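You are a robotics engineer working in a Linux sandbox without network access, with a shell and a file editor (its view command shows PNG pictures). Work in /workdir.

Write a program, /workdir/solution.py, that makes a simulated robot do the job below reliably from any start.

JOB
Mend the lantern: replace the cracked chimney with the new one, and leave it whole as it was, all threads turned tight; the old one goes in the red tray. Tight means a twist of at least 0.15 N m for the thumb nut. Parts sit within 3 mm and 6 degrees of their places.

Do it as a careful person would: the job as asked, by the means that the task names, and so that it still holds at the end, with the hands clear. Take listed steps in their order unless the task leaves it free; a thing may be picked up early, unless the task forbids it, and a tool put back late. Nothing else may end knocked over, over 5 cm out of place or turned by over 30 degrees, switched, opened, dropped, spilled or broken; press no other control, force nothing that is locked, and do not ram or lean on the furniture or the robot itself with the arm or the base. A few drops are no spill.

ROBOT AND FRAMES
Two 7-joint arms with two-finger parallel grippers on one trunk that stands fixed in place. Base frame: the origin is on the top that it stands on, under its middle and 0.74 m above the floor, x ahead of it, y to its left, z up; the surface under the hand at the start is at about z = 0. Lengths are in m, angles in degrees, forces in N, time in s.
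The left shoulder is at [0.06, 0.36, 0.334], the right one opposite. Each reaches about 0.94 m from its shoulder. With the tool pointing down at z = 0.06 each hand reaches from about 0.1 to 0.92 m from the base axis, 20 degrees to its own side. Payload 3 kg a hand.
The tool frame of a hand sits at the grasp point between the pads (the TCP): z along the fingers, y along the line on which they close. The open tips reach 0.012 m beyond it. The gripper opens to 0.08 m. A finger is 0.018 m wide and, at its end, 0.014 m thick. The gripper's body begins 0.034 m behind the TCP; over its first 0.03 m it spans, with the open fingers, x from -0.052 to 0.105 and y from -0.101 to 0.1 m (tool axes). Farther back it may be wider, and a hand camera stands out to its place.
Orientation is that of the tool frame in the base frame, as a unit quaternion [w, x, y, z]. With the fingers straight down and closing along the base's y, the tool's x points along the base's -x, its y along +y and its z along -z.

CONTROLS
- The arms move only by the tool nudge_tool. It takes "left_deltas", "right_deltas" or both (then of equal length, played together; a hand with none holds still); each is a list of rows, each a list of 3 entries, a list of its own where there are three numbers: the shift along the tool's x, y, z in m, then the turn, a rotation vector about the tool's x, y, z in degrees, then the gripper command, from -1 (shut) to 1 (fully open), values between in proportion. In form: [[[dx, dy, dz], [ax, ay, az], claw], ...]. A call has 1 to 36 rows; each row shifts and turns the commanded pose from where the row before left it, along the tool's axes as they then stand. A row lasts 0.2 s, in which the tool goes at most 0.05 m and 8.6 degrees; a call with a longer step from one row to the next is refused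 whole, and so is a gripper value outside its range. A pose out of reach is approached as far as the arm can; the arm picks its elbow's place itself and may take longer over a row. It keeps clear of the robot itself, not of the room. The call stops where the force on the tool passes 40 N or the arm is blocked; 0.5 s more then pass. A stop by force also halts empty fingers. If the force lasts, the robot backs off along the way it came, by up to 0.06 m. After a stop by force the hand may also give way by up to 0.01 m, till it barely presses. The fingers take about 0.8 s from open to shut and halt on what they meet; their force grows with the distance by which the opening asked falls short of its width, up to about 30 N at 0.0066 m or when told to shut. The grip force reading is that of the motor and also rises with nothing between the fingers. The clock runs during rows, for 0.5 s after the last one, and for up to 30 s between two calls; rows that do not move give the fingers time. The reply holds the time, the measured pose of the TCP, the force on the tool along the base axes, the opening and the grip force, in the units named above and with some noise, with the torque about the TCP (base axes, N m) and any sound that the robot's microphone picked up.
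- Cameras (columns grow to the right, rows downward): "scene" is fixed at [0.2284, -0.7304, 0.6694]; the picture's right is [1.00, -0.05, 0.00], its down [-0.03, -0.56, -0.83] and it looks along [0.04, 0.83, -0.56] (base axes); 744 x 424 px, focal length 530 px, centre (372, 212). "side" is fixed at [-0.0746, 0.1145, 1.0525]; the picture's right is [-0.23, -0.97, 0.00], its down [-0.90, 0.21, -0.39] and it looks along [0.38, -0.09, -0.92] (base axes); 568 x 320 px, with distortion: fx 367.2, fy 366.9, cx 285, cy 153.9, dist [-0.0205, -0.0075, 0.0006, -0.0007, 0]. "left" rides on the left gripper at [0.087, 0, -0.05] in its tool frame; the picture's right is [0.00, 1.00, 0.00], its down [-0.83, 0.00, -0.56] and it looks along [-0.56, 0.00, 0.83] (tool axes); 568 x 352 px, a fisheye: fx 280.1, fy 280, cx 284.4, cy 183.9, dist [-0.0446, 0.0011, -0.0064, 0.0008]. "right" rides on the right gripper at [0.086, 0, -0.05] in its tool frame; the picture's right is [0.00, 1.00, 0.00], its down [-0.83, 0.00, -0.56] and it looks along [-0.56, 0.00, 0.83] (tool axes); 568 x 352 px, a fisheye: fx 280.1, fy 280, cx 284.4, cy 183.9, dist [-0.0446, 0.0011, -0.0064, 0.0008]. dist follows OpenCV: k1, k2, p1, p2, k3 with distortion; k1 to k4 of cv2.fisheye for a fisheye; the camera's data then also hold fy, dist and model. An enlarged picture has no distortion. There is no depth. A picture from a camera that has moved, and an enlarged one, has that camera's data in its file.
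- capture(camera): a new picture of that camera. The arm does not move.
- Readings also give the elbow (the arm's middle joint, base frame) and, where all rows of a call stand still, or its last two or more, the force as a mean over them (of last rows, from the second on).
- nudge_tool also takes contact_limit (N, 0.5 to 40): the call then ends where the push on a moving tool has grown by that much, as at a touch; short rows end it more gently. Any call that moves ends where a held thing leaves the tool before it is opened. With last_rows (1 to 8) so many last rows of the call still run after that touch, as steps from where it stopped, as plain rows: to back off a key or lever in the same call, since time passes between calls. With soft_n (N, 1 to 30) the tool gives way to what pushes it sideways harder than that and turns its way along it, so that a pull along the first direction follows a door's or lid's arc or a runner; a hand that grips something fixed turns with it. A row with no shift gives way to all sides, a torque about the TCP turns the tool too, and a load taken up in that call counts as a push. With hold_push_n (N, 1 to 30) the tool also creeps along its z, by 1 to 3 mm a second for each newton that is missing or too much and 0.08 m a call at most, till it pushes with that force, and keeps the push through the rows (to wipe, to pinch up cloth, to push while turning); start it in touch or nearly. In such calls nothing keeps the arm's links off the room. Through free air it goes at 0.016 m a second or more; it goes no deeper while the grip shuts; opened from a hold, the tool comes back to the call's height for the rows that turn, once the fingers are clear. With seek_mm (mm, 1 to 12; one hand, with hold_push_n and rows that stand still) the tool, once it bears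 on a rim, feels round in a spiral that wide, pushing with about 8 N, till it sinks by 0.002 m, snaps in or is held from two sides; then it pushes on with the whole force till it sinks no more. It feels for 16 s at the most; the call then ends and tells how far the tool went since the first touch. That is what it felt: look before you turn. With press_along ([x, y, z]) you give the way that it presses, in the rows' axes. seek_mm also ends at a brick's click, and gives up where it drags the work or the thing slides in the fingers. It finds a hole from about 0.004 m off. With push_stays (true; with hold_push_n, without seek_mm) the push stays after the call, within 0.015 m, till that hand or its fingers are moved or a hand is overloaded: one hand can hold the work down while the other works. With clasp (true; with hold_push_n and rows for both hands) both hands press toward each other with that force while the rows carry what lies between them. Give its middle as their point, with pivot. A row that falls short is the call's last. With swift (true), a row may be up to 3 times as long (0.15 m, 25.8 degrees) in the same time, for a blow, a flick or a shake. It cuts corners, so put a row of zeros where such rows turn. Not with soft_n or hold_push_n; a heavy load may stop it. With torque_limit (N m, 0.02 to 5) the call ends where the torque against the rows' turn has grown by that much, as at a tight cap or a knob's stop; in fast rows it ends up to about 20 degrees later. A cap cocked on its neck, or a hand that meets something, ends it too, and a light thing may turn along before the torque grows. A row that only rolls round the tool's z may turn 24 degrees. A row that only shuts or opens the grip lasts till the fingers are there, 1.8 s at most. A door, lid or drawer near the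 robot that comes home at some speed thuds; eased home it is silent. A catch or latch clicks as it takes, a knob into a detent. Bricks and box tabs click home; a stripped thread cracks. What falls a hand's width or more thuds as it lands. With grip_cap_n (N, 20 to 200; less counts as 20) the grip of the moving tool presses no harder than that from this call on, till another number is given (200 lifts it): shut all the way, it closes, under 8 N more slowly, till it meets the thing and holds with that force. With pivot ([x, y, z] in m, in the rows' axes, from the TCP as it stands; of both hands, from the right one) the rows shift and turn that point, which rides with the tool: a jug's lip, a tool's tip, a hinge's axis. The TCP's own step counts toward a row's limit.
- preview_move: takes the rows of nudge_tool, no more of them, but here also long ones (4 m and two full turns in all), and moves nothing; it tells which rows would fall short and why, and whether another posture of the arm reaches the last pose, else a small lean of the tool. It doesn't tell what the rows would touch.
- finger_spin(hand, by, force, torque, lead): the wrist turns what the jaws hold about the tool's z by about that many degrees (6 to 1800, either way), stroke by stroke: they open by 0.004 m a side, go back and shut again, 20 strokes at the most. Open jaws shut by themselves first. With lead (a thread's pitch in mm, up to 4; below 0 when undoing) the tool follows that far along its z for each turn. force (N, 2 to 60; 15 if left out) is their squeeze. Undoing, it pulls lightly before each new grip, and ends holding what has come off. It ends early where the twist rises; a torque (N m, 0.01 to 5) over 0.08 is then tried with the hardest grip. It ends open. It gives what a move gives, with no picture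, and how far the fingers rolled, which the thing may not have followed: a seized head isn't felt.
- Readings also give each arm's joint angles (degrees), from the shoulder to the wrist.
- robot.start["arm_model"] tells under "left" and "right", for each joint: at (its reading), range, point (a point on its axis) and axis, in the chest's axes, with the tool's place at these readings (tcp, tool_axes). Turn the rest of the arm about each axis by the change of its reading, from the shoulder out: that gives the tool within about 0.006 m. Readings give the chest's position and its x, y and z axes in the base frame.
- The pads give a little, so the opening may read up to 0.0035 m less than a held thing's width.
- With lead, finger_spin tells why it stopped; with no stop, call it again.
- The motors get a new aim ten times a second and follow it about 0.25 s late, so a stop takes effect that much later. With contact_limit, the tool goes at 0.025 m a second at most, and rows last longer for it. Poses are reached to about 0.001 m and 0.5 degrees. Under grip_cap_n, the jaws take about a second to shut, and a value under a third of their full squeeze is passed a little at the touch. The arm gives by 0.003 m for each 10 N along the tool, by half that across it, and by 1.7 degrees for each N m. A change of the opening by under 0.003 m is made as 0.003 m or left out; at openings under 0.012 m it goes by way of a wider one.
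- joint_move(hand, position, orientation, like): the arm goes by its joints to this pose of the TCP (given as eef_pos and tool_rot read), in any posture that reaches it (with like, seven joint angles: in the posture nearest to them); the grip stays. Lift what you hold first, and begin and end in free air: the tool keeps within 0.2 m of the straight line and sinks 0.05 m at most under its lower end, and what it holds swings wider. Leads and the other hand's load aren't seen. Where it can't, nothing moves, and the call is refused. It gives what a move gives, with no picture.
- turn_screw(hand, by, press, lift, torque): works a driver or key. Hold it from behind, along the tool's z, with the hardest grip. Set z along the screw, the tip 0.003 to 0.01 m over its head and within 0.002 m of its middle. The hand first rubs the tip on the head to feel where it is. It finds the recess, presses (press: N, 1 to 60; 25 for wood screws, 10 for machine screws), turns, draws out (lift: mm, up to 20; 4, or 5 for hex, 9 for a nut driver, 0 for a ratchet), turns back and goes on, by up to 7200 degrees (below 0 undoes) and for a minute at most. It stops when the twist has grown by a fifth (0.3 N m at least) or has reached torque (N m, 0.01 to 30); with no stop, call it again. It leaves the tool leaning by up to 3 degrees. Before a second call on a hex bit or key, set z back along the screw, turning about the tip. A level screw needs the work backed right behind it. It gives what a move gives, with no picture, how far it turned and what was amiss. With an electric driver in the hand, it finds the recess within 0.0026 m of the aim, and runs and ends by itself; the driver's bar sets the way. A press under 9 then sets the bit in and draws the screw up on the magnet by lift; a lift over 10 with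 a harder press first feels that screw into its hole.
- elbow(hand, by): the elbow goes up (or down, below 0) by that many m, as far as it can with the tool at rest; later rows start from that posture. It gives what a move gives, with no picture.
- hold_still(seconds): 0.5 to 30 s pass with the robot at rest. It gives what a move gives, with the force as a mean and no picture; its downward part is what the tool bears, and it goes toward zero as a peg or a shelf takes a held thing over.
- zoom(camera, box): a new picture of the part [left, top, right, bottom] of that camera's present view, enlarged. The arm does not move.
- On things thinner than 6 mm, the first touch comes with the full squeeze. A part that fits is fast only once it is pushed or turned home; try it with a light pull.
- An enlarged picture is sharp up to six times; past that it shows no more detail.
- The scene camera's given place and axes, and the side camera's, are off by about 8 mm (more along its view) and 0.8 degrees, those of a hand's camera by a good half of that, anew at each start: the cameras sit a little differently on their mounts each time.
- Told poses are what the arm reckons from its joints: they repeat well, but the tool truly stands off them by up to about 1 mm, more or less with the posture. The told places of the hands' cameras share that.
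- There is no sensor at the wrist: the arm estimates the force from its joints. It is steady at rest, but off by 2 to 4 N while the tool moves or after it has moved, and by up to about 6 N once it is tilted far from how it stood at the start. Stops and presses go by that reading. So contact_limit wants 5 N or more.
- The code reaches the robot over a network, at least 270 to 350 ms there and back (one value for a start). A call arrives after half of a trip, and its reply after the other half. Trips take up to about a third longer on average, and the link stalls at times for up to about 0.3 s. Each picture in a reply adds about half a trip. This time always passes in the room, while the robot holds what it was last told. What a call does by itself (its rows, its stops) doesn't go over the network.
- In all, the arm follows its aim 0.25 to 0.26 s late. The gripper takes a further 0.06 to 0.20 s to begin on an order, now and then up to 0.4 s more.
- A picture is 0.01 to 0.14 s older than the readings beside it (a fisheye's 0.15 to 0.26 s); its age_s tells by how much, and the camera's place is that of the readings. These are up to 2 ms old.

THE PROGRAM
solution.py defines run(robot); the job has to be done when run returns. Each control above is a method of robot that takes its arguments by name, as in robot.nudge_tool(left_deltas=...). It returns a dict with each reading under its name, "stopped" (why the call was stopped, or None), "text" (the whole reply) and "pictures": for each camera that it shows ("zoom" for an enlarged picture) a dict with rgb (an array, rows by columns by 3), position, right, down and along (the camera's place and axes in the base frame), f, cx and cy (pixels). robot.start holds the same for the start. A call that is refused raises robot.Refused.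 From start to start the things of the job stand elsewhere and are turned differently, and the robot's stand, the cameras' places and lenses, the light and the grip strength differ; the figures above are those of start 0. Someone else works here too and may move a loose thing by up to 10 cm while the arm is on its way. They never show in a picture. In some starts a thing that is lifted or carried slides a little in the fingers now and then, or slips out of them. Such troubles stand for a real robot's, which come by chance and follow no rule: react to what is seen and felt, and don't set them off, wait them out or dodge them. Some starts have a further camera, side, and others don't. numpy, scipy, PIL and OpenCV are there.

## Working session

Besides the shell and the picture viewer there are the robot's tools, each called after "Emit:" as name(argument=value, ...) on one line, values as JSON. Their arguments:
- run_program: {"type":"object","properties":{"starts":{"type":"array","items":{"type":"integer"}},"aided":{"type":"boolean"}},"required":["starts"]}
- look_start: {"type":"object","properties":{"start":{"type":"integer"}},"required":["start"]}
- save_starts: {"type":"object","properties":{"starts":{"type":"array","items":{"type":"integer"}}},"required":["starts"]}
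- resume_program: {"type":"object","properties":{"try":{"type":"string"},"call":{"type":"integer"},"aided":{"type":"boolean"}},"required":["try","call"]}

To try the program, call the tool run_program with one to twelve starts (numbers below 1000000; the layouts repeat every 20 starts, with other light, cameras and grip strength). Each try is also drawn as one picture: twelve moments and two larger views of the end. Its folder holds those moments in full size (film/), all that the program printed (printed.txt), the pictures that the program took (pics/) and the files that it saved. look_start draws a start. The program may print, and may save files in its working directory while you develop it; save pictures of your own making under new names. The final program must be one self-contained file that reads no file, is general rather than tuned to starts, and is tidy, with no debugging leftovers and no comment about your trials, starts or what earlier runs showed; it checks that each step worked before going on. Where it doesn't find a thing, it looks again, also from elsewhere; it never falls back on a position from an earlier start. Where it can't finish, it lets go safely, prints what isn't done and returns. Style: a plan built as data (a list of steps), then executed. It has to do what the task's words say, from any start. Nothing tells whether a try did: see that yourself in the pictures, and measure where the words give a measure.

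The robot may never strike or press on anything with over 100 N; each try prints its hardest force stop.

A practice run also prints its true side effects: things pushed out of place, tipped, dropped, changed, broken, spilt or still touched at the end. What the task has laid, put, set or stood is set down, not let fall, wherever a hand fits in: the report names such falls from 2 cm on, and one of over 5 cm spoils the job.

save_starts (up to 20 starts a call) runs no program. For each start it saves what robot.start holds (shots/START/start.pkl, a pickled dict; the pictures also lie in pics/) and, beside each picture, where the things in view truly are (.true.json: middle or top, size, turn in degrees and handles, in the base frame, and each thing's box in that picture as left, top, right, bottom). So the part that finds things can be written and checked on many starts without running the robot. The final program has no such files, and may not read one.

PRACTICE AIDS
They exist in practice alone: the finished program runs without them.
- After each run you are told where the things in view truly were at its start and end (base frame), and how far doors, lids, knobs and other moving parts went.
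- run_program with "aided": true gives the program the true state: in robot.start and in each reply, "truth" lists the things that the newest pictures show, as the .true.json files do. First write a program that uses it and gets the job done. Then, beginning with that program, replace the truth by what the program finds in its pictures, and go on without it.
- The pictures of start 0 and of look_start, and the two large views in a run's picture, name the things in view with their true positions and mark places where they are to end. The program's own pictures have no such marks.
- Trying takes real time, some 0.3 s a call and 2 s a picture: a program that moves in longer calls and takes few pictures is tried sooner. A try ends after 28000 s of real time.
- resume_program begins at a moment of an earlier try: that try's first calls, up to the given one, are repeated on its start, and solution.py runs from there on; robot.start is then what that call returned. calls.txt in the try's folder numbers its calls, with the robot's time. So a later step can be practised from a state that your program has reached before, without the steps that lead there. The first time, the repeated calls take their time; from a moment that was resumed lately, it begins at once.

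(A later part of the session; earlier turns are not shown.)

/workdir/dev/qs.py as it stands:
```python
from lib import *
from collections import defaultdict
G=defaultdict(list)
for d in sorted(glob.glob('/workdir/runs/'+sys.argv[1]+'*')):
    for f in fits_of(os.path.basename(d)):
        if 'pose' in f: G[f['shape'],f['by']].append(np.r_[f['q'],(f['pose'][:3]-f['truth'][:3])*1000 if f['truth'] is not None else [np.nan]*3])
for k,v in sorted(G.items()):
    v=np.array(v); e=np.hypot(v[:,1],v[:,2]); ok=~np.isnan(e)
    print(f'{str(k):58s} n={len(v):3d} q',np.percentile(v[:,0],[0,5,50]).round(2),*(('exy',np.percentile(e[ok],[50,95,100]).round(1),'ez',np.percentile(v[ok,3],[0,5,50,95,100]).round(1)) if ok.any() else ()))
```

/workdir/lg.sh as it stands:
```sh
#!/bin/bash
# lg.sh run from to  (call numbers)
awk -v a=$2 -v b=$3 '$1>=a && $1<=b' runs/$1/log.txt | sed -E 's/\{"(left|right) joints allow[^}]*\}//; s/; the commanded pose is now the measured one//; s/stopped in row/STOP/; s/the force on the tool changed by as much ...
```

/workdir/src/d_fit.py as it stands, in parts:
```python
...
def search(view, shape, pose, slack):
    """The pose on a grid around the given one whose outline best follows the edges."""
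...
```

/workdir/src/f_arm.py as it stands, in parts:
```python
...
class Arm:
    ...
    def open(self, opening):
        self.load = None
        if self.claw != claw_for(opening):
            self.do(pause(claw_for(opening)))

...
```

View /workdir/v/a.png

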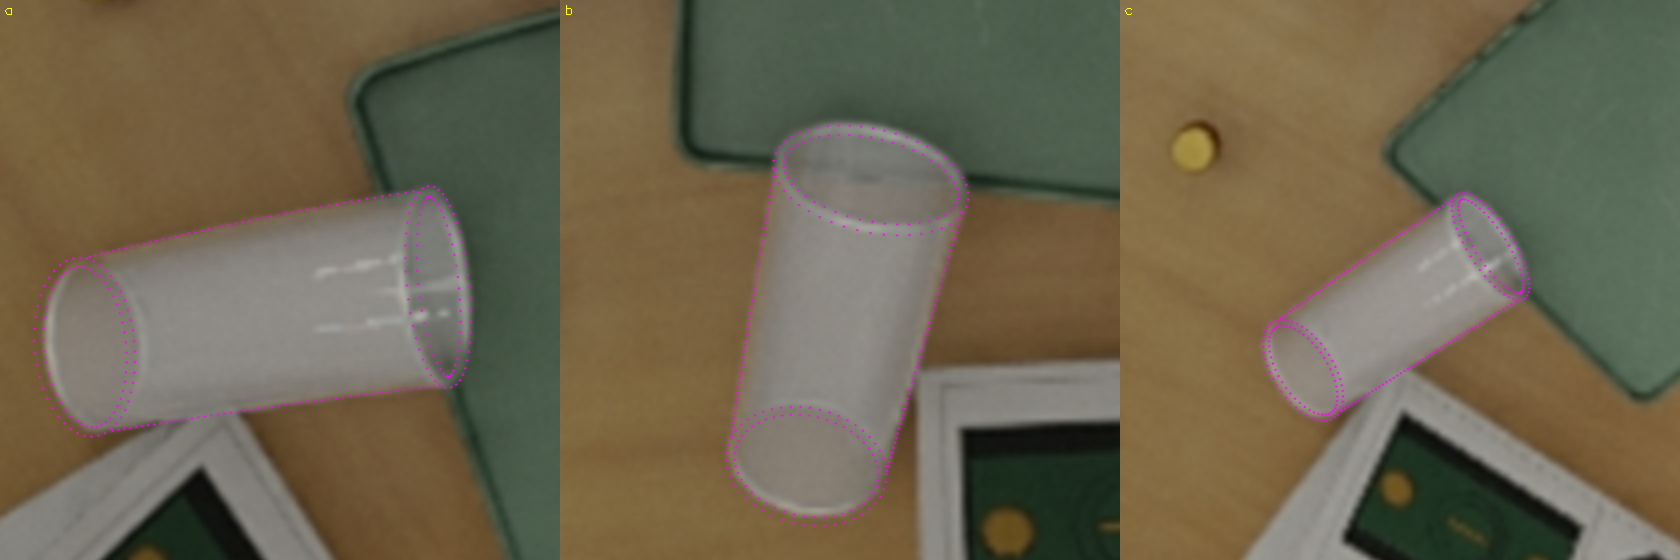

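Emit:
run_program(starts=[28,29,30,31,32,33,34,35,36,37,38,39], aided=true)

```text
start 28: the program ran to its end; ended at 532 s after 247 calls; force stops 0; side effects: none; picture: runs/022_start28/film.png
truly, at the start (base frame, m): lantern foot middle [0.246, 0.053, 0.077], turned -105.0 degrees; new chimney middle [0.342, -0.269, 0.067], turned -105.0 degrees; lantern hood middle [0.246, 0.053, 0.179], turned -105.0 degrees; thumb nut middle [0.26, 0.107, 0.153], turned -105.0 degrees; thumb nut middle [0.232, -0.001, 0.153], turned -105.0 degrees; cracked chimney middle [0.246, 0.053, 0.08], turned -105.0 degrees; red tray top [0.343, 0.265, 0.005], turned -94.0 degrees; lantern leaflet middle [0.599, -0.026, 0.133], turned -96.0 degrees; spares tray middle [0.32, -0.232, 0.006], turned -105.0 degrees; red tray middle [0.343, 0.265, 0.015], turned -94.0 degrees
truly, at the end (base frame, m): lantern foot middle [0.247, 0.053, 0.077], turned -104.0 degrees; new chimney middle [0.342, -0.269, 0.067], turned -105.0 degrees; lantern hood middle [0.63, 0.34, 0.037], turned -47.0 degrees; thumb nut middle [0.43, -0.44, 0.007], turned -87.0 degrees; thumb nut middle [0.44, 0.43, 0.007], turned 10.0 degrees; cracked chimney middle [0.247, 0.052, 0.08], turned -105.0 degrees; red tray top [0.343, 0.265, 0.005], turned -94.0 degrees
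stand the cracked chimney in the red tray: the right arm does not reach that far
stand the cracked chimney in the red tray: the right arm does not reach that far
stand the cracked chimney in the red tray: the right arm does not reach that far
stand the cracked chimney in the red tray: the right arm does not reach that far
stand the cracked chimney in the red tray: the right arm does not reach that far
Not done: stand the cracked chimney in the red tray; seat the new chimney in the lantern; put the hood back on; start the first thumb nut on its stud; screw the first thumb nut down; start the second thumb nut on its stud; screw the second thumb nut down; turn the second thumb nut tight; turn the first thumb nut tight; see that the cracked chimney is in the red tray; take the hands clear.

start 29: the program ran to its end; ended at 523 s after 249 calls; force stops 0; side effects: none; picture: runs/022_start29/film.png
truly, at the start (base frame, m): lantern foot middle [0.274, 0.017, 0.077], turned -82.0 degrees; new chimney middle [0.343, -0.227, 0.067], turned -74.0 degrees; lantern hood middle [0.274, 0.017, 0.179], turned -82.0 degrees; thumb nut middle [0.265, 0.073, 0.153], turned -82.0 degrees; thumb nut middle [0.282, -0.038, 0.153], turned -82.0 degrees; cracked chimney middle [0.274, 0.017, 0.08], turned -82.0 degrees; red tray top [0.349, 0.271, 0.005], turned -95.0 degrees; lantern leaflet middle [0.582, 0.096, 0.133], turned -95.0 degrees; spares tray middle [0.305, -0.206, 0.006], turned -74.0 degrees; red tray middle [0.349, 0.271, 0.015], turned -95.0 degrees
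truly, at the end (base frame, m): lantern foot middle [0.275, 0.019, 0.077], turned -82.0 degrees; new chimney middle [0.343, -0.227, 0.067], turned -74.0 degrees; lantern hood middle [0.631, 0.461, 0.037], turned -35.0 degrees; thumb nut middle [0.469, -0.38, 0.007], turned 88.0 degrees; thumb nut middle [0.431, 0.44, 0.007], turned 12.0 degrees; cracked chimney middle [0.276, 0.019, 0.08], turned -83.0 degrees; red tray top [0.349, 0.271, 0.005], turned -95.0 degrees; blender jug middle [0.59, 0.775, 0.438], turned -90.0 degrees; blender speed dial middle [0.497, 0.8, 0.27], turned to 0.0 degrees (shut 0.0, open 120.0)
truly, parts that move: blender speed dial turns from 0 (shut) to 120 (open) degrees: 0 at the start, 0 to 0 on the way, 0 at the end
stand the cracked chimney in the red tray: the right arm does not reach that far
stand the cracked chimney in the red tray: the right arm does not reach that far
stand the cracked chimney in the red tray: the right arm does not reach that far
stand the cracked chimney in the red tray: the right arm does not reach that far
stand the cracked chimney in the red tray: the right arm does not reach that far
Not done: stand the cracked chimney in the red tray; seat the new chimney in the lantern; put the hood back on; start the first thumb nut on its stud; screw the first thumb nut down; start the second thumb nut on its stud; screw the second thumb nut down; turn the second thumb nut tight; turn the first thumb nut tight; see that the cracked chimney is in the red tray; take the hands clear.

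start 30: the program ran to its end; ended at 497 s after 269 calls; force stops 0; side effects: none; picture: runs/022_start30/film.png
truly, at the start (base frame, m): lantern foot middle [0.285, 0.014, 0.077], turned -114.0 degrees; new chimney middle [0.347, -0.29, 0.067], turned -70.0 degrees; lantern hood middle [0.285, 0.014, 0.179], turned -114.0 degrees; thumb nut middle [0.308, 0.065, 0.153], turned -114.0 degrees; thumb nut middle [0.262, -0.037, 0.153], turned -114.0 degrees; cracked chimney middle [0.285, 0.014, 0.08], turned -114.0 degrees; red tray top [0.309, 0.248, 0.005], turned -82.0 degrees; lantern leaflet middle [0.586, 0.022, 0.133], turned -85.0 degrees
truly, at the end (base frame, m): lantern foot middle [0.288, 0.016, 0.077], turned -110.0 degrees; new chimney middle [0.347, -0.29, 0.067], turned -70.0 degrees; lantern hood middle [0.288, 0.016, 0.179], turned -110.0 degrees; thumb nut middle [0.503, -0.209, 0.007], turned -45.0 degrees; thumb nut middle [0.269, -0.036, 0.153], turned -110.0 degrees; cracked chimney middle [0.288, 0.017, 0.08], turned -110.0 degrees; red tray top [0.309, 0.248, 0.005], turned -82.0 degrees; blender speed dial middle [0.497, 0.8, 0.27], turned to 0.0 degrees (shut 0.0, open 120.0)
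truly, parts that move: blender speed dial turns from 0 (shut) to 120 (open) degrees: 0 at the start, 0 to 0 on the way, 0 at the end
lay the first thumb nut aside: the right arm was stopped: stopped in row 23 (right hand): the held thing left the tool; the commanded pose is now the measured one
lay the first thumb nut aside: the first thumb nut is not to be found
lay the first thumb nut aside: the first thumb nut is not to be found
lay the first thumb nut aside: the first thumb nut is not seen where it should be
lay the first thumb nut aside: the first thumb nut is not seen where it should be
Not done: lay the first thumb nut aside; unscrew the second thumb nut; lay the second thumb nut aside; take off the hood and lay it aside; stand the cracked chimney in the red tray; seat the new chimney in the lantern; put the hood back on; start the first thumb nut on its stud; screw the first thumb nut down; start the second thumb nut on its stud; screw the second thumb nut down; turn the second thumb nut tight; turn the first thumb nut tight; see that the cracked chimney is in the red tray; take the hands clear.

start 31: the program ran to its end; ended at 1109 s after 501 calls; force stops 0; side effects: none; picture: runs/022_start31/film.png
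truly, at the start (base frame, m): lantern foot middle [0.251, -0.019, 0.077], turned -43.0 degrees; new chimney middle [0.355, -0.307, 0.067], turned -98.0 degrees; lantern hood middle [0.251, -0.019, 0.179], turned -43.0 degrees; thumb nut middle [0.21, 0.019, 0.153], turned -43.0 degrees; thumb nut middle [0.292, -0.057, 0.153], turned -43.0 degrees; cracked chimney middle [0.251, -0.019, 0.08], turned -43.0 degrees; red tray top [0.309, 0.263, 0.005], turned -87.0 degrees; lantern leaflet middle [0.607, -0.017, 0.133], turned -87.0 degrees; spares tray middle [0.33, -0.273, 0.006], turned -98.0 degrees
truly, at the end (base frame, m): lantern foot middle [0.251, -0.015, 0.077], turned -45.0 degrees; new chimney middle [0.251, -0.015, 0.08], turned -65.0 degrees; lantern hood middle [0.252, -0.015, 0.179], turned 135.0 degrees; thumb nut middle [0.212, 0.024, 0.154], turned -46.0 degrees; thumb nut middle [0.283, -0.059, 0.157], turned -49.0 degrees; cracked chimney middle [0.31, 0.268, 0.067], turned -31.0 degrees; red tray top [0.309, 0.263, 0.005], turned -87.0 degrees; blender jug middle [0.59, 0.775, 0.438], turned -90.0 degrees; blender speed dial middle [0.497, 0.8, 0.27], turned to 0.0 degrees (shut 0.0, open 120.0)
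truly, parts that move: blender speed dial turns from 0 (shut) to 120 (open) degrees: 0 at the start, 0 to 0 on the way, 0 at the end
unscrew the first thumb nut: the right arm was stopped: stopped in row 9 (right hand): the held thing left the tool; the commanded pose is now the measured one
put the hood back on: the hood is not seen where it should be
put the hood back on: the pair of studs is not seen where it should be
start the second thumb nut on its stud: the second thumb nut is not seen where it should be
start the second thumb nut on its stud: the second thumb nut is not seen where it should be
start the second thumb nut on its stud: the second thumb nut is not seen where it should be
start the second thumb nut on its stud: the second thumb nut is not seen where it should be
start the second thumb nut on its stud: the second thumb nut is not seen where it should be
Not done: start the second thumb nut on its stud; screw the second thumb nut down; turn the second thumb nut tight; turn the first thumb nut tight; see that the cracked chimney is in the red tray; take the hands clear.

start 32: the program ran to its end; ended at 2706 s after 1074 calls; force stops 0; side effects: none; picture: runs/022_start32/film.png
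truly, at the start (base frame, m): lantern foot middle [0.505, -0.111, 0.077], turned 71.0 degrees; new chimney middle [0.411, 0.19, 0.067], turned 97.0 degrees; lantern hood middle [0.505, -0.111, 0.179], turned 71.0 degrees; thumb nut middle [0.487, -0.164, 0.153], turned 71.0 degrees; thumb nut middle [0.524, -0.058, 0.153], turned 71.0 degrees; cracked chimney middle [0.505, -0.111, 0.08], turned 71.0 degrees; red tray top [0.378, -0.378, 0.005], turned 105.0 degrees; spares tray middle [0.445, 0.164, 0.006], turned 97.0 degrees; red tray middle [0.378, -0.378, 0.015], turned 105.0 degrees
truly, at the end (base frame, m): lantern foot middle [0.502, -0.111, 0.077], turned 65.0 degrees; new chimney middle [0.502, -0.111, 0.08], turned 54.0 degrees; lantern hood middle [0.502, -0.111, 0.179], turned 65.0 degrees; thumb nut middle [0.478, -0.161, 0.153], turned 122.0 degrees; thumb nut middle [0.525, -0.06, 0.154], turned 65.0 degrees; cracked chimney middle [0.379, -0.378, 0.067], turned 7.0 degrees; red tray top [0.378, -0.378, 0.005], turned 105.0 degrees; red tray middle [0.378, -0.378, 0.015], turned 105.0 degrees
put the hood back on: the hood is not seen where it should be
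turn the second thumb nut tight: the second thumb nut does not get tight
turn the second thumb nut tight: the second thumb nut does not get tight
turn the second thumb nut tight: the second thumb nut does not get tight
turn the second thumb nut tight: the second thumb nut does not get tight
turn the second thumb nut tight: the second thumb nut does not get tight
Not done: turn the second thumb nut tight; turn the first thumb nut tight; see that the cracked chimney is in the red tray; take the hands clear.

start 33: the program ran to its end; ended at 1360 s after 629 calls; force stops 0; side effects: none; picture: runs/022_start33/film.png
truly, at the start (base frame, m): lantern foot middle [0.456, 0.123, 0.077], turned 156.0 degrees; new chimney middle [0.171, -0.008, 0.067], turned -178.0 degrees; lantern hood middle [0.456, 0.123, 0.179], turned 156.0 degrees; thumb nut middle [0.507, 0.1, 0.153], turned 156.0 degrees; thumb nut middle [0.405, 0.146, 0.153], turned 156.0 degrees; cracked chimney middle [0.456, 0.123, 0.08], turned 156.0 degrees; red tray top [0.73, -0.022, 0.005], turned 179.0 degrees; red tray middle [0.73, -0.022, 0.015], turned 179.0 degrees; lantern leaflet middle [0.373, -0.242, 0.133], turned -169.0 degrees
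truly, at the end (base frame, m): lantern foot middle [0.459, 0.127, 0.077], turned 157.0 degrees; new chimney middle [0.459, 0.128, 0.08], turned -118.0 degrees; lantern hood middle [0.458, 0.129, 0.179], turned 157.0 degrees; thumb nut middle [0.51, 0.105, 0.153], turned -127.0 degrees; thumb nut middle [0.407, 0.149, 0.153], turned -150.0 degrees; cracked chimney middle [0.732, -0.02, 0.067], turned 108.0 degrees; red tray top [0.73, -0.022, 0.005], turned 179.0 degrees; lantern leaflet middle [0.373, -0.242, 0.133], turned -169.0 degrees
The lantern is mended.

start 34: the program ran to its end; ended at 2555 s after 1070 calls; force stops 0; side effects: none; picture: runs/022_start34/film.png
truly, at the start (base frame, m): lantern foot middle [0.459, 0.113, 0.077], turned 146.0 degrees; new chimney middle [0.195, -0.018, 0.067], turned -173.0 degrees; lantern hood middle [0.459, 0.113, 0.179], turned 146.0 degrees; thumb nut middle [0.505, 0.081, 0.153], turned 146.0 degrees; thumb nut middle [0.412, 0.144, 0.153], turned 146.0 degrees; cracked chimney middle [0.459, 0.113, 0.08], turned 146.0 degrees; red tray top [0.742, 0.04, 0.005], turned 159.0 degrees; lantern leaflet middle [0.38, -0.245, 0.133], turned 177.0 degrees; red tray middle [0.742, 0.04, 0.015], turned 159.0 degrees
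truly, at the end (base frame, m): lantern foot middle [0.456, 0.113, 0.077], turned 145.0 degrees; new chimney middle [0.456, 0.112, 0.08], turned -148.0 degrees; lantern hood middle [0.456, 0.112, 0.179], turned 145.0 degrees; thumb nut middle [0.502, 0.081, 0.153], turned -78.0 degrees; thumb nut middle [0.41, 0.145, 0.153], turned -156.0 degrees; cracked chimney middle [0.744, 0.039, 0.067], turned 145.0 degrees; red tray top [0.742, 0.04, 0.005], turned 159.0 degrees; lantern leaflet middle [0.38, -0.245, 0.133], turned 177.0 degrees
start the second thumb nut on its stud: the second thumb nut is not seen where it should be
turn the first thumb nut tight: the first thumb nut does not get tight
turn the first thumb nut tight: the first thumb nut does not get tight
turn the first thumb nut tight: the first thumb nut does not get tight
turn the first thumb nut tight: the first thumb nut does not get tight
turn the first thumb nut tight: the first thumb nut does not get tight
Not done: turn the first thumb nut tight; see that the cracked chimney is in the red tray; take the hands clear.

start 35: the program ran to its end; ended at 2365 s after 944 calls; force stops 0; side effects: none; picture: runs/022_start35/film.png
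truly, at the start (base frame, m): lantern foot middle [0.507, -0.029, 0.077], turned 56.0 degrees; new chimney middle [0.406, 0.222, 0.067], turned 83.0 degrees; lantern hood middle [0.507, -0.029, 0.179], turned 56.0 degrees; thumb nut middle [0.475, -0.075, 0.153], turned 56.0 degrees; thumb nut middle [0.538, 0.018, 0.153], turned 56.0 degrees; cracked chimney middle [0.507, -0.029, 0.08], turned 56.0 degrees; red tray top [0.423, -0.334, 0.005], turned 107.0 degrees; spares tray middle [0.432, 0.189, 0.006], turned 83.0 degrees; red tray middle [0.423, -0.334, 0.015], turned 107.0 degrees
truly, at the end (base frame, m): lantern foot middle [0.504, -0.029, 0.077], turned 56.0 degrees; new chimney middle [0.504, -0.029, 0.08], turned 62.0 degrees; lantern hood middle [0.504, -0.029, 0.179], turned 55.0 degrees; thumb nut middle [0.473, -0.075, 0.153], turned -50.0 degrees; thumb nut middle [0.536, 0.017, 0.153], turned -46.0 degrees; cracked chimney middle [0.424, -0.332, 0.067], turned 15.0 degrees; red tray top [0.423, -0.334, 0.005], turned 107.0 degrees; red tray middle [0.423, -0.334, 0.015], turned 107.0 degrees
turn the second thumb nut tight: the second thumb nut does not get tight
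turn the second thumb nut tight: the second thumb nut does not get tight
turn the second thumb nut tight: the second thumb nut does not get tight
The lantern is mended.

start 36: the program ran to its end; ended at 490 s after 235 calls; force stops 0; side effects: none; picture: runs/022_start36/film.png
truly, at the start (base frame, m): lantern foot middle [0.209, 0.04, 0.077], turned -76.0 degrees; new chimney middle [0.35, -0.26, 0.067], turned -79.0 degrees; lantern hood middle [0.209, 0.04, 0.179], turned -76.0 degrees; thumb nut middle [0.196, 0.094, 0.153], turned -76.0 degrees; thumb nut middle [0.222, -0.015, 0.153], turned -76.0 degrees; cracked chimney middle [0.209, 0.04, 0.08], turned -76.0 degrees; red tray top [0.329, 0.277, 0.005], turned -81.0 degrees; lantern leaflet middle [0.595, -0.07, 0.133], turned -86.0 degrees; red tray middle [0.329, 0.277, 0.015], turned -81.0 degrees
truly, at the end (base frame, m): lantern foot middle [0.209, 0.04, 0.077], turned -77.0 degrees; new chimney middle [0.35, -0.26, 0.067], turned -79.0 degrees; lantern hood middle [0.511, 0.481, 0.037], turned 45.0 degrees; thumb nut middle [0.45, -0.431, 0.007], turned -100.0 degrees; thumb nut middle [0.631, 0.319, 0.007], turned 177.0 degrees; cracked chimney middle [0.21, 0.04, 0.08], turned -78.0 degrees; red tray top [0.329, 0.277, 0.005], turned -81.0 degrees; blender jug middle [0.59, 0.775, 0.438], turned -90.0 degrees
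truly, parts that move: blender speed dial turns from 0 (shut) to 120 (open) degrees: 0 at the start, 0 to 0 on the way, 0 at the end
stand the cracked chimney in the red tray: the right arm does not reach that far
stand the cracked chimney in the red tray: the right arm does not reach that far
stand the cracked chimney in the red tray: the right arm does not reach that far
stand the cracked chimney in the red tray: the right arm does not reach that far
stand the cracked chimney in the red tray: the right arm does not reach that far
Not done: stand the cracked chimney in the red tray; seat the new chimney in the lantern; put the hood back on; start the first thumb nut on its stud; screw the first thumb nut down; start the second thumb nut on its stud; screw the second thumb nut down; turn the second thumb nut tight; turn the first thumb nut tight; see that the cracked chimney is in the red tray; take the hands clear.

start 37: the program ran to its end; ended at 1247 s after 624 calls; force stops 0; side effects: none; picture: runs/022_start37/film.png
truly, at the start (base frame, m): lantern foot middle [0.579, 0.01, 0.077], turned 114.0 degrees; new chimney middle [0.419, 0.319, 0.067], turned 75.0 degrees; lantern hood middle [0.579, 0.01, 0.179], turned 114.0 degrees; thumb nut middle [0.602, -0.042, 0.153], turned 114.0 degrees; thumb nut middle [0.557, 0.061, 0.153], turned 114.0 degrees; cracked chimney middle [0.579, 0.01, 0.08], turned 114.0 degrees; red tray top [0.432, -0.233, 0.005], turned 115.0 degrees; red tray middle [0.432, -0.233, 0.015], turned 115.0 degrees; spares tray middle [0.441, 0.283, 0.006], turned 75.0 degrees
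truly, at the end (base frame, m): lantern foot middle [0.578, 0.013, 0.077], turned 109.0 degrees; new chimney middle [0.579, 0.013, 0.08], turned 21.0 degrees; lantern hood middle [0.579, 0.014, 0.179], turned 109.0 degrees; thumb nut middle [0.7, 0.18, 0.007], turned -52.0 degrees; thumb nut middle [0.56, 0.066, 0.154], turned 110.0 degrees; cracked chimney middle [0.435, -0.234, 0.067], turned 98.0 degrees; red tray top [0.432, -0.233, 0.005], turned 115.0 degrees; breakfast plate middle [0.405, -0.73, 0.196], turned 180.0 degrees
truly, parts that move: blender speed dial turns from 0 (shut) to 120 (open) degrees: 0 at the start, 0 to 0 on the way, 0 at the end
lay the second thumb nut aside: the second thumb nut is not seen where it should be
stand the cracked chimney in the red tray: the right arm was stopped: stopped in row 4 (right hand): the held thing left the tool; the commanded pose is now the measured one
put the hood back on: the left arm was stopped: stopped in row 6 (left hand): the held thing left the tool; the commanded pose is now the measured one
start the second thumb nut on its stud: the second thumb nut is not seen where it should be
start the second thumb nut on its stud: the second thumb nut is not seen where it should be
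start the second thumb nut on its stud: the second thumb nut is not to be found
start the second thumb nut on its stud: the left arm does not reach that far
start the second thumb nut on its stud: the second thumb nut is not to be found
Not done: start the second thumb nut on its stud; screw the second thumb nut down; turn the second thumb nut tight; turn the first thumb nut tight; see that the cracked chimney is in the red tray; take the hands clear.

start 38: the program ran to its end; ended at 528 s after 249 calls; force stops 0; side effects: none; picture: runs/022_start38/film.png
truly, at the start (base frame, m): lantern foot middle [0.442, -0.095, 0.077], turned 89.0 degrees; new chimney middle [0.416, 0.23, 0.067], turned 76.0 degrees; lantern hood middle [0.442, -0.095, 0.179], turned 89.0 degrees; thumb nut middle [0.441, -0.151, 0.153], turned 89.0 degrees; thumb nut middle [0.443, -0.039, 0.153], turned 89.0 degrees; cracked chimney middle [0.442, -0.095, 0.08], turned 89.0 degrees; red tray top [0.341, -0.318, 0.005], turned 82.0 degrees; spares tray middle [0.438, 0.194, 0.006], turned 76.0 degrees; red tray middle [0.341, -0.318, 0.015], turned 82.0 degrees; lantern leaflet middle [0.195, 0.012, 0.133], turned 89.0 degrees
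truly, at the end (base frame, m): lantern foot middle [0.443, -0.094, 0.077], turned 87.0 degrees; new chimney middle [0.416, 0.23, 0.067], turned 76.0 degrees; lantern hood middle [0.612, -0.45, 0.037], turned 36.0 degrees; thumb nut middle [0.65, 0.03, 0.007], turned 152.0 degrees; thumb nut middle [0.64, -0.26, 0.007], turned -78.0 degrees; cracked chimney middle [0.444, -0.095, 0.08], turned 87.0 degrees; red tray top [0.341, -0.318, 0.005], turned 82.0 degrees
calibrate the right hand's camera: the views of the lantern do not agree
stand the cracked chimney in the red tray: the left arm does not reach that far
stand the cracked chimney in the red tray: the left arm does not reach that far
stand the cracked chimney in the red tray: the left arm does not reach that far
stand the cracked chimney in the red tray: the left arm does not reach that far
stand the cracked chimney in the red tray: the left arm does not reach that far
Not done: stand the cracked chimney in the red tray; seat the new chimney in the lantern; put the hood back on; start the first thumb nut on its stud; screw the first thumb nut down; start the second thumb nut on its stud; screw the second thumb nut down; turn the second thumb nut tight; turn the first thumb nut tight; see that the cracked chimney is in the red tray; take the hands clear.

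start 39: the program ran to its end; ended at 1186 s after 566 calls; force stops 0; side effects: none; picture: runs/022_start39/film.png
truly, at the start (base frame, m): lantern foot middle [0.512, -0.117, 0.077], turned 119.0 degrees; new chimney middle [0.412, 0.122, 0.067], turned 90.0 degrees; lantern hood middle [0.512, -0.117, 0.179], turned 119.0 degrees; thumb nut middle [0.539, -0.166, 0.153], turned 119.0 degrees; thumb nut middle [0.485, -0.068, 0.153], turned 119.0 degrees; cracked chimney middle [0.512, -0.117, 0.08], turned 119.0 degrees; red tray top [0.436, -0.351, 0.005], turned 101.0 degrees; red tray middle [0.436, -0.351, 0.015], turned 101.0 degrees; spares tray middle [0.442, 0.092, 0.006], turned 90.0 degrees; lantern leaflet middle [0.214, -0.021, 0.133], turned 87.0 degrees
truly, at the end (base frame, m): lantern foot middle [0.509, -0.116, 0.077], turned 120.0 degrees; new chimney middle [0.51, -0.116, 0.08], turned -3.0 degrees; lantern hood middle [0.509, -0.115, 0.179], turned 121.0 degrees; thumb nut middle [0.537, -0.164, 0.153], turned 19.0 degrees; thumb nut middle [0.481, -0.068, 0.153], turned -173.0 degrees; cracked chimney middle [0.438, -0.35, 0.067], turned 83.0 degrees; red tray top [0.436, -0.351, 0.005], turned 101.0 degrees; red tray middle [0.436, -0.351, 0.015], turned 101.0 degrees
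The lantern is mended.
```

```bash
cd /workdir && n=$(grep '===== stand the cracked' runs/022_start28/log.txt | awk '{print $1}') && ./lg.sh 022_start28 $n $((n+9)) 230; echo; n=$(grep '===== turn the second' runs/022_start32/log.txt | awk '{print $1}') && ./lg.sh 022_start32 $n $((n+42)) 250
```

```text
 240 515.3 FIT hood pic 91 q=0.98 [631.7,339.3,-0.2,132.4] moved [1.1,0.2,-0.2,-0.2] err [1.7,-0.7,-0.2] -1 tilt 0.0
 240 515.3 ===== stand the cracked chimney in the red tray
 241 519.2 l 8 [399.8,397.4,449.6] y-89.6 j7=-91.8 F [0.7,-0.9,-0.2] Tz 0.19 gap 0.0238 0.0 
 242 523.6 r 17 [348.4,230.0,373.2] y109.3 j7=-44.2 F [0.7,-1.0,-1.3] Tz -0.08 gap 0.0325 0.1 {'right hand out of reach,approached as far as the arm can': 'row 17 (row 17: the arm would meet the other arm; short by 0.036 m and 1.0
 242 523.6 TROUBLE the right arm does not reach that far
 243 524.7 r 1 d[-3.4,35.0,-3.2] [348.7,229.7,373.4] y109.3 j7=-44.2 F [0.6,-0.8,-1.4] Tz -0.08 gap 0.0325 0.1 {'right hand out of reach,approached as far as the arm can': 'row 1 (row 1: the arm would meet the other arm; short by 
 243 524.7 TROUBLE the right arm does not reach that far
 244 525.8 r 1 d[-3.7,35.3,-3.4] [348.7,229.7,373.4] y109.3 j7=-44.2 F [0.8,-0.9,-1.4] Tz -0.1 gap 0.0325 0.0 {'right hand out of reach,approached as far as the arm can': 'row 1 (row 1: the arm would meet the other arm; short by 0
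 244 525.8 TROUBLE the right arm does not reach that far
 245 526.8 r 1 d[-3.7,35.3,-3.4] [348.7,229.7,373.4] y109.3 j7=-44.2 F [0.8,-1.0,-1.3] Tz -0.08 gap 0.0325 0.1 {'right hand out of reach,approached as far as the arm can': 'row 1 (row 1: the arm would meet the other arm; short by 
 245 526.8 TROUBLE the right arm does not reach that far
 246 527.9 r 1 d[-3.7,35.3,-3.4] [348.7,229.7,373.4] y109.3 j7=-44.2 F [0.9,-1.0,-1.2] Tz -0.07 gap 0.0325 0.1 {'right hand out of reach,approached as far as the arm can': 'row 1 (row 1: the arm would meet the other arm; short by 
 246 527.9 TROUBLE the right arm does not reach that far
 247 532.1 r 16 [399.8,-400.8,450.2] y90.0 j7=-78.0 F [0.7,1.2,1.9] Tz 0.03 gap 0.0325 0.1 

 491 1031.4 l 1 d[0.2,-0.4,0.3] [482.3,-160.3,161.8] y-66.7 j7=-12.6 F [-1.0,1.0,0.4] Tz -0.02 gap 0.0318 0.1 
 491 1031.4 ===== turn the second thumb nut tight
 492 1039.2 finge l 0 {'by': 70,'torque': 0.195,'lead': 1} [482.4,-160.5,162.5] y-136.5 j7=-75.3 F [-1.3,0.3,0.4] Tz -0.11 gap 0.0362 0.0 {'fingers rolled': 70.0,'strokes': 2} t: 1039.2 left_eef_pos: [0.4824,-0.1605,0.1625] left_tool_rot: [0.0,0.929,
 493 1040.5 l 1 d[0.0] [482.4,-160.4,162.4] y-136.5 j7=-75.2 F [-1.4,0.3,0.4] Tz -0.12 gap 0.0322 0.1 
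 494 1042.0 l 3 [482.2,-160.8,162.3] y-156.7 j7=-93.7 F [-0.9,1.6,0.7] Tz 0.01 gap 0.0322 0.1 
 495 1042.0 FIT nut pic 180 q=0.93 [482.5,-159.9,146.8,0.0] moved [0.3,0.3,-0.4,0.0] err [0.5,1.1,-0.2] 26 tilt 0.0
 496 1044.2 l 4 [481.9,-160.0,162.3] y-66.0 j7=-10.2 F [-0.6,0.3,0.9] Tz -0.04 gap 0.0322 0.1 
 497 1044.2 FIT nut pic 181 q=0.93 [481.8,-159.8,147.1,0.0] moved [-0.4,0.4,-0.1,0.0] err [-0.2,1.2,0.1] 26 tilt 0.0
 497 1044.2 AGREED [482.1,-160.2,146.7,0.0] err [0.1,0.8,-0.3] 26 tilt 0.0
 498 1052.3 finge l 0 {'by': 70,'torque': 0.195,'lead': 1} [482.2,-160.7,161.8] y-136.5 j7=-74.0 F [-1.1,-0.3,-0.8] Tz -0.16 gap 0.0368 0.1 {'fingers rolled': 70.0,'strokes': 2} t: 1052.3 left_eef_pos: [0.4822,-0.1607,0.1618] left_tool_rot: [-0.001,0
 499 1053.5 l 1 d[0.0] [482.2,-160.7,161.8] y-136.5 j7=-74.0 F [-1.1,-0.3,-0.8] Tz -0.16 gap 0.0318 0.1 
 500 1054.9 l 3 [482.0,-160.1,161.3] y-156.7 j7=-92.4 F [-0.9,-0.1,0.1] Tz -0.14 gap 0.0318 0.0 
 501 1054.9 FIT nut pic 182 q=0.89 [482.3,-159.9,146.6,0.0] moved [0.2,0.2,-0.1,0.0] err [0.3,1.1,0.6] -87 tilt 0.0
 502 1057.1 l 4 [482.0,-160.6,161.9] y-66.4 j7=-9.1 F [-1.0,-0.1,0.0] Tz -0.19 gap 0.0318 0.0 
 503 1057.1 FIT nut pic 183 q=0.94 [481.8,-159.7,147.0,0.0] moved [-0.3,0.5,0.3,0.0] err [-0.2,1.3,1.0] -87 tilt 0.0
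 503 1057.1 AGREED [482.1,-160.1,146.6,0.0] err [0.1,0.9,0.6] -87 tilt 0.0
 504 1065.4 finge l 0 {'by': 70,'torque': 0.195,'lead': 1} [482.0,-160.7,161.7] y-136.7 j7=-73.5 F [-0.5,-0.3,-0.2] Tz -0.07 gap 0.0374 0.0 {'fingers rolled': 70.0,'strokes': 2} t: 1065.4 left_eef_pos: [0.482,-0.1607,0.1617] left_tool_rot: [0.001,0.9
 505 1066.7 l 1 d[0.0] [482.0,-160.7,161.7] y-136.7 j7=-73.5 F [-0.5,-0.3,-0.2] Tz -0.06 gap 0.0324 0.0 
 506 1068.2 l 3 [482.1,-160.9,161.8] y-156.5 j7=-92.1 F [-0.6,1.1,0.9] Tz -0.08 gap 0.0324 0.1 
 507 1068.2 FIT nut pic 184 q=0.93 [482.0,-160.0,146.4,0.0] moved [-0.0,0.1,-0.2,0.0] err [0.0,1.0,0.4] -18 tilt 0.0
 508 1070.6 l 4 [481.9,-161.4,161.5] y-66.1 j7=-8.6 F [-0.9,0.4,-0.4] Tz -0.16 gap 0.0324 0.1 
 509 1070.6 FIT nut pic 185 q=0.94 [481.8,-159.9,146.6,0.0] moved [-0.3,0.2] err [-0.2,1.1,0.6] -18 tilt 0.0
 509 1070.6 AGREED [481.9,-160.1,146.4,0.0] err [-0.1,0.9,0.4] -18 tilt 0.0
 510 1072.1 l 1 d[-0.0,0.8,-0.1] [482.1,-159.4,161.6] y-66.3 j7=-8.8 F [-0.6,0.4,-0.3] Tz -0.2 gap 0.0324 0.0 
 511 1073.2 l 1 d[-0.1,-0.4,-0.1] [482.0,-159.6,161.7] y-66.3 j7=-8.8 F [-0.5,0.4,-0.3] Tz -0.19 gap 0.0324 0.0 
 512 1081.0 finge l 0 {'by': 70,'torque': 0.195,'lead': 1} [482.2,-160.6,161.5] y-136.3 j7=-73.2 F [0.2,0.5,-1.3] Tz -0.14 gap 0.0362 0.0 {'fingers rolled': 70.0,'strokes': 2} t: 1081.0 left_eef_pos: [0.4822,-0.1606,0.1615] left_tool_rot: [-0.001,0.9
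 513 1082.2 l 1 d[0.0] [482.2,-160.6,161.5] y-136.3 j7=-73.2 F [0.2,0.5,-1.3] Tz -0.13 gap 0.0322 0.0 
 514 1083.7 l 3 [482.6,-160.5,161.6] y-156.6 j7=-91.9 F [-0.6,0.2,-0.4] Tz -0.1 gap 0.0322 0.0 
 515 1083.7 FIT nut pic 186 q=0.94 [482.4,-160.1,146.4,0.0] moved [0.5,-0.0,-0.0,0.0] err [0.4,0.9,0.4] 40 tilt 0.0
 516 1085.9 l 4 [482.6,-160.1,161.1] y-66.1 j7=-8.5 F [-0.6,1.3,-1.0] Tz -0.15 gap 0.0322 0.0 
 517 1085.9 FIT nut pic 187 q=0.94 [482.0,-160.0,146.5,0.0] moved [0.0,0.1,0.1,0.0] err [-0.0,1.0,0.5] 40 tilt 0.0
 517 1085.9 AGREED [482.1,-160.3,146.2,0.0] err [0.1,0.7,0.2] 40 tilt 0.0
 518 1100.3 finge l 0 {'by': 70,'torque': 0.195,'lead': 1} [482.4,-160.6,161.3] y-88.9 j7=-29.4 F [0.3,0.7,-0.5] Tz -0.09 gap 0.0368 0.1 the twist at the wrist rose to the torque asked for {'fingers rolled': 21.0,'strokes': 2} t: 1100.3 left_eef_pos:
 519 1103.1 l 9 cap200 [482.4,-160.4,161.2] y-103.8 j7=-43.3 F [-0.6,1.1,-0.1] Tz 0.05 gap 0.0232 35.9 
 520 1105.0 l 4 [482.4,-160.4,161.2] y-103.8 j7=-43.3 F [-0.1,0.8,-0.5] Tz -0.06 gap 0.032 0.1 
 521 1107.3 l 7 [482.3,-160.6,161.3] y-156.6 j7=-91.5 F [-1.5,1.5,0.5] Tz -0.1 gap 0.032 0.1 
 522 1107.3 FIT nut pic 188 q=0.92 [482.3,-160.3,146.3,0.0] moved [0.1,0.0,0.1,0.0] err [0.3,0.7,0.3] 49 tilt 0.0
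 523 1109.4 l 4 [482.7,-160.5,162.0] y-66.3 j7=-8.7 F [-1.4,0.9,-0.3] Tz -0.14 gap 0.032 0.1 
 524 1109.4 FIT nut pic 189 q=0.93 [481.7,-159.9,146.5,0.0] moved [-0.5,0.4,0.2,0.0] err [-0.3,1.1,0.5] 49 tilt 0.0
 524 1109.4 AGREED [481.9,-160.4,146.1,0.0] err [-0.1,0.6,0.1] 49 tilt 0.0
 525 1111.0 l 1 d[-0.4,0.0,-0.5] [482.3,-160.6,161.5] y-66.7 j7=-9.1 F [-1.5,1.2,-0.1] Tz -0.14 gap 0.032 0.0 
 526 1122.5 finge l 0 {'by': 70,'torque': 0.195,'lead': 1} [482.3,-160.6,160.5] y-69.6 j7=-11.4 F [0.1,0.8,-0.5] Tz -0.1 gap 0.036 0.0 the twist at the wrist rose to the torque asked for {'fingers rolled': 1.0,'strokes': 2} t: 1122.5 left_eef_pos: [0
 527 1125.4 l 9 cap200 [482.4,-160.5,160.5] y-84.4 j7=-25.1 F [0.5,0.9,-0.3] Tz -0.01 gap 0.0232 36.2 
 528 1127.2 l 4 [482.4,-160.5,160.5] y-84.4 j7=-25.1 F [0.2,1.3,-0.3] Tz -0.06 gap 0.032 0.1 
 529 1129.8 l 9 [482.7,-160.4,160.8] y-156.5 j7=-91.3 F [-0.4,0.0,0.6] Tz -0.14 gap 0.032 0.0 
 530 1129.8 FIT nut pic 190 q=0.90 [482.2,-160.1,146.3,0.0] moved [0.3,0.3,0.2,0.0] err [0.2,0.9,0.3] 49 tilt 0.0
 531 1132.0 l 4 [482.0,-160.9,160.5] y-66.0 j7=-8.2 F [-1.2,0.9,0.4] Tz -0.07 gap 0.032 0.1 
 532 1132.0 FIT nut pic 191 q=0.93 [481.9,-159.7,146.7,0.0] moved [-0.1,0.7,0.6,0.0] err [-0.1,1.3,0.7] 49 tilt 0.0
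 532 1132.0 AGREED [482.1,-160.1,146.4,0.0] err [0.1,0.9,0.4] 49 tilt 0.0
 533 1133.6 l 1 d[0.1,0.5,0.5] [482.8,-159.8,161.2] y-66.5 j7=-8.7 F [-2.2,0.4,0.1] Tz -0.17 gap 0.032 0.1 
```

```bash
cd /workdir && python3 dev/qs.py 022
```

```text
('bottom_rim', 'sight_load<discard_chimney')               n=  7 q [0.53 0.54 0.62] exy [1.1 1.2 1.2] ez [-0.2 -0.2  0.8  1.3  1.4]
('bottom_rim', 'sight_load<fit_chimney')                   n=  7 q [0.5  0.5  0.56] exy [1.  1.8 1.9] ez [-0.1  0.1  0.6  1.2  1.3]
('foot', 'look_closely<find')                              n= 27 q [0.3  0.33 0.53] exy [1.2 2.1 2.1] ez [-4.9 -1.6 -0.8 -0.3 -0.2]
('foot', 'sight_again<fit_chimney')                        n= 14 q [0.41 0.46 0.67] exy [1.  1.9 1.9] ez [-1.5 -1.2 -0.7 -0.1  0.1]
('hood', 'AGREED sight_again<put_on_hood')                 n=  7 q [0.76 0.76 0.77] exy [0.6 1.1 1.2] ez [-0.2 -0.1  0.2  0.5  0.6]
('hood', 'calibrate<attempt')                              n=125 q [0.47 0.66 0.79] exy [ 1.3  8.8 11.8] ez [-9.7 -4.8 -0.   3.8 15.4]
('hood', 'look_closely<find')                              n=116 q [0.   0.59 0.78] exy [ 1.   7.4 82.6] ez [-11.6  -6.7   0.    3.6  16.2]
('hood', 'sight_again<pick')                               n= 22 q [0.02 0.1  0.66] exy [ 0.8 73.5 81.7] ez [-6.3 -4.6  0.2  0.7  0.9]
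('hood', 'sight_again<put_on_hood')                        n= 14 q [0.69 0.73 0.82] exy [0.6 1.2 1.3] ez [-0.6 -0.4  0.   0.4  0.7]
('hood', 'sight_again<release')                            n= 19 q [0.81 0.83 0.9 ] exy [1.1 2.  2. ] ez [-0.8 -0.7 -0.3  0.4  0.6]
('hood', 'sight_load<park')                                n= 12 q [0.48 0.5  0.54] exy [0.4 1.2 1.5] ez [-0.2 -0.1  0.7  1.5  1.6]
('hood', 'sight_load<put_on_hood')                         n=  7 q [0.42 0.43 0.52] exy [0.9 1.7 1.9] ez [-0.3 -0.1  0.3  0.8  0.8]
('nut', 'AGREED sight_again<centre_on')                    n=708 q [0.76 0.89 0.93] exy [0.8 1.7 2.5] ez [-0.9 -0.3  0.2  0.9  1.6]
('nut', 'look_closely<find')                               n=111 q [0.   0.03 0.37] exy [  7.2 289.6 418.2] ez [-156.4 -140.6    6.3   23.1   25.1]
('nut', 'meet_nut<start_nut')                              n=  4 q [0.2  0.2  0.21] exy [15.1 15.3 15.3] ez [5.9 6.2 8.  8.1 8.1]
('nut', 'meet_nut<tighten')                                n= 15 q [0.89 0.9  0.96] exy [1.  1.5 1.6] ez [-0.8 -0.7 -0.4 -0.   0.2]
('nut', 'meet_nut<unscrew')                                n= 24 q [0.79 0.8  0.9 ] exy [0.8 1.8 1.9] ez [-0.9 -0.6  0.   0.5  0.6]
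('nut', 'sight_again<centre_on')                           n=1417 q [0.34 0.89 0.93] exy [0.9 1.7 8.2] ez [-0.9 -0.3  0.3  1.   4.3]
('nut', 'sight_again<pick')                                n= 19 q [0.02 0.07 0.93] exy [ 0.9 14.7 81. ] ez [-0.2 -0.1  0.5  8.1  9.1]
('nut', 'sight_again<release')                             n= 23 q [0.3  0.83 0.92] exy [1.5 3.2 3.5] ez [-3.4 -3.4 -2.6 -0.2  0.9]
('nut', 'sight_load<park')                                 n= 23 q [0.72 0.8  0.86] exy [0.6 1.4 2. ] ez [-0.7 -0.5  0.3  0.9  1. ]
('nut', 'sight_load<start_nut')                            n= 43 q [0.78 0.79 0.83] exy [0.9 1.9 2.5] ez [-0.6 -0.4  0.3  1.1  1.5]
('stud', 'AGREED start_nut<attempt')                       n= 13 q [0.77 0.84 0.95] exy [0.7 1.6 1.7] ez [-0.6 -0.5  0.2  0.8  0.8]
('stud', 'start_nut<attempt')                              n= 26 q [0.77 0.81 0.96] exy [1.6 2.7 3. ] ez [-1.4 -1.3 -1.2  0.9  1.7]
('stud', 'unscrew<attempt')                                n= 23 q [0.8  0.86 0.97] exy [1.2 2.7 3.5] ez [-1.4 -1.3 -1.2 -1.1  0.2]
('studs', 'AGREED put_on_hood<attempt')                    n=  7 q [0.85 0.86 0.91] exy [1.  1.4 1.5] ez [0.6 0.6 1.  1.3 1.3]
('studs', 'put_on_hood<attempt')                           n= 15 q [0.15 0.63 0.91] exy [1.  3.4 6.5] ez [0.5 0.9 1.5 1.9 2.1]
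('top_rim', 'look_closely<find')                           n= 19 q [0.19 0.66 0.84] exy [1.  2.1 2.9] ez [-1.  -0.8  0.9  2.9 14.4]
('top_rim', 'sight_again<pick')                            n= 15 q [0.44 0.45 0.6 ] exy [1.1 2.1 2.2] ez [-0.3 -0.3  0.6  1.8  1.8]
('top_rim', 'sight_again<release')                         n= 14 q [0.67 0.68 0.79] exy [0.7 1.7 2. ] ez [-0.   0.2  0.9  1.4  1.6]
```

```bash
cd /workdir && cat > dev/tight.py <<'EOF'
import re,sys,glob
for d in sorted(glob.glob('/workdir/runs/'+sys.argv[1]+'*')):
    on=False; out=''; held=None
    for l in open(d+'/log.txt'):
        if '=====' in l:
            on='tight' in l
            if on: out+='\n   '
            continue
        if not on: continue
        if ' finge ' in l:
            m=re.search(r"rolled': ([-\d.]+)",l); txt=l.split(' gap ')[1].split('{')[0].split(' ',2)[2].strip()
            out+=f" | {float(m[1]):.0f}{'T' if 'rose to the torque' in l else txt and '['+txt[:60]+']'}"
        elif "grip_cap_n': 200" in l: held=float(re.search(r'Tz ([-\d.]+)',l)[1]); g=l.split(' gap ')[1].split()[1]
        elif held is not None and 'Tz' in l: out+=f" b{held-float(re.search(r'Tz ([-\d.]+)',l)[1]):.2f}"; held=None
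        elif 'AGREED' in l and 'tilt' in l: out+=' @'+l.split(' tilt')[0].split()[-1]
    if out: print(d[-7:],g,'\n'.join(x[:420] for x in out.split('\n')))
EOF
python3 dev/tight.py 022; cat runs/021*/printed.txt | head -60 | cut -c1-200
```

```text
start32 36.1 
    | 70 @26 | 70 @-87 | 70 @-18 | 70 @40 | 21T b0.11 @49 | 1T b0.05 @49 | 70 @49 | 58T b0.11 @50 | 1T b0.10 @50 | 70 @50 | 70 @50 | 70 @50 | 2T b0.18 @51 | 70 @51 @51 | 70 @51 | 70 @51 | 70 @51 | 1T b0.09 @51 | 70 @51 | 58T b0.06 @52 | 70 @52 | 1T b0.11 @52 | 1T b0.15 @52 | 29T b0.02 @52 | 2T b0.12 @52 | 70 @53 | 70 @53 | 58T b0.17 @53 @53 | 57T b0.00 @53 | 70 @53 | 0T b0.04 @53 | 57T b0.05 @54 | 2T b0.13 @54 | 70 @
start33 38.0 
    | 70 @-82 | 70 @-11 | 70 @61 | 70 @-51 | 70 @19 | 70 @-89 | 21T b0.25 @-53
    @53 | 70 @-57 | 70 @13 | 70 @83 | 51T b0.18 @-31 | 1T b0.03 @-30 | 70 @-30 | 1T b0.14 @-30 | 39T b0.25 @-30
start34 37.4 
    | 70 @45 | 70 @-65 | 70 @5 | 70 @74 | 70 @-36 | 70 @35 | 32T b0.25 @78
    @58 | 70 @-51 | 70 @17 | 70 @87 | 70 @-23 | 70 @47 | 70 @-64 | 70 @-36 | 18T b0.09 @-29 | 70 @-29 | 70 @-29 | 70 @-29 | 70 @-29 | 70 @-29 | 70 @-29 @-29 | 70 @-29 | 70 @-29 | 70 @-29 | 70 @-29 | 70 @-28 | 70 @-28 | 70 @-28 | 70 @-28 | 70 @-28 | 70 @-28 | 70 @-28 | 70 @-28 | 70 @-28 | 70 @-28 @-28 | 70 @-27 | 70 @-27 | 70 @-27 | 70 @-27 | 70 @-27 | 70 @-27 | 70 @-27 | 70 @-27 | 70 @-27 | 70 @-27 | 30T b0.09 @-27 |
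start35 37.0 
    | 70 @12 | 70 @82 | 70 @-28 | 61T b0.18 @43 | 67T b0.05 @44 | 67T b0.13 @44 | 67T b0.12 @44 | 70 @44 | 70 @45 | 2T b0.10 @45 | 2T b0.06 @45 | 70 @45 | 2T b0.05 @46 | 2T b0.13 @46 @46 | 70 @46 | 40T b0.02 @46 | 70 @46 | 70 @46 | 70 @47 | 70 @46 | 70 @47 | 2T b0.08 @47 | 2T b0.12 @47 | 58T b0.09 @47 | 2T b0.15 @47 | 70 @47 | 70 @48 | 67T b0.12 @48 @48 | 48T b0.07 @48 | 70 @48 | 70 @48 | 70 @49 | 2T b0.14 @49 | 2T b
    @-52 | 70 @17 | 70 @86 | 70 @-23 | 70 @41 | 57T b0.06 @46 | 67T b0.16 @46 | 67T b0.19 @46
start39 35.8 
    | 70 @-49 | 70 @21 | 70 @-88 | 61T b0.22 @-19
    @75 | 70 @-35 | 70 @35 | 70 @-79 | 70 @-19 | 12T b0.24 @-7
tilt 35 turn from outward: [-105, -75, -45, -15, 15, 45, 75, 105, 135, 165, 195]
"right hand would fall short: row 4 (row 4: the arm would meet the robot's body; short by 0.188 m and 0.0 degrees; another posture of the arm reaches the last pose)" ['stopped', 'right hand would fall
'every row is in reach' ['stopped', 'every row is in reach', 'pictures']
'every row is in reach' ['stopped', 'every row is in reach', 'pictures']
tilt -55 turn from outward: [-105, -75, -45, -15, 15, 45, 75, 105, 135, 165, 195]
```

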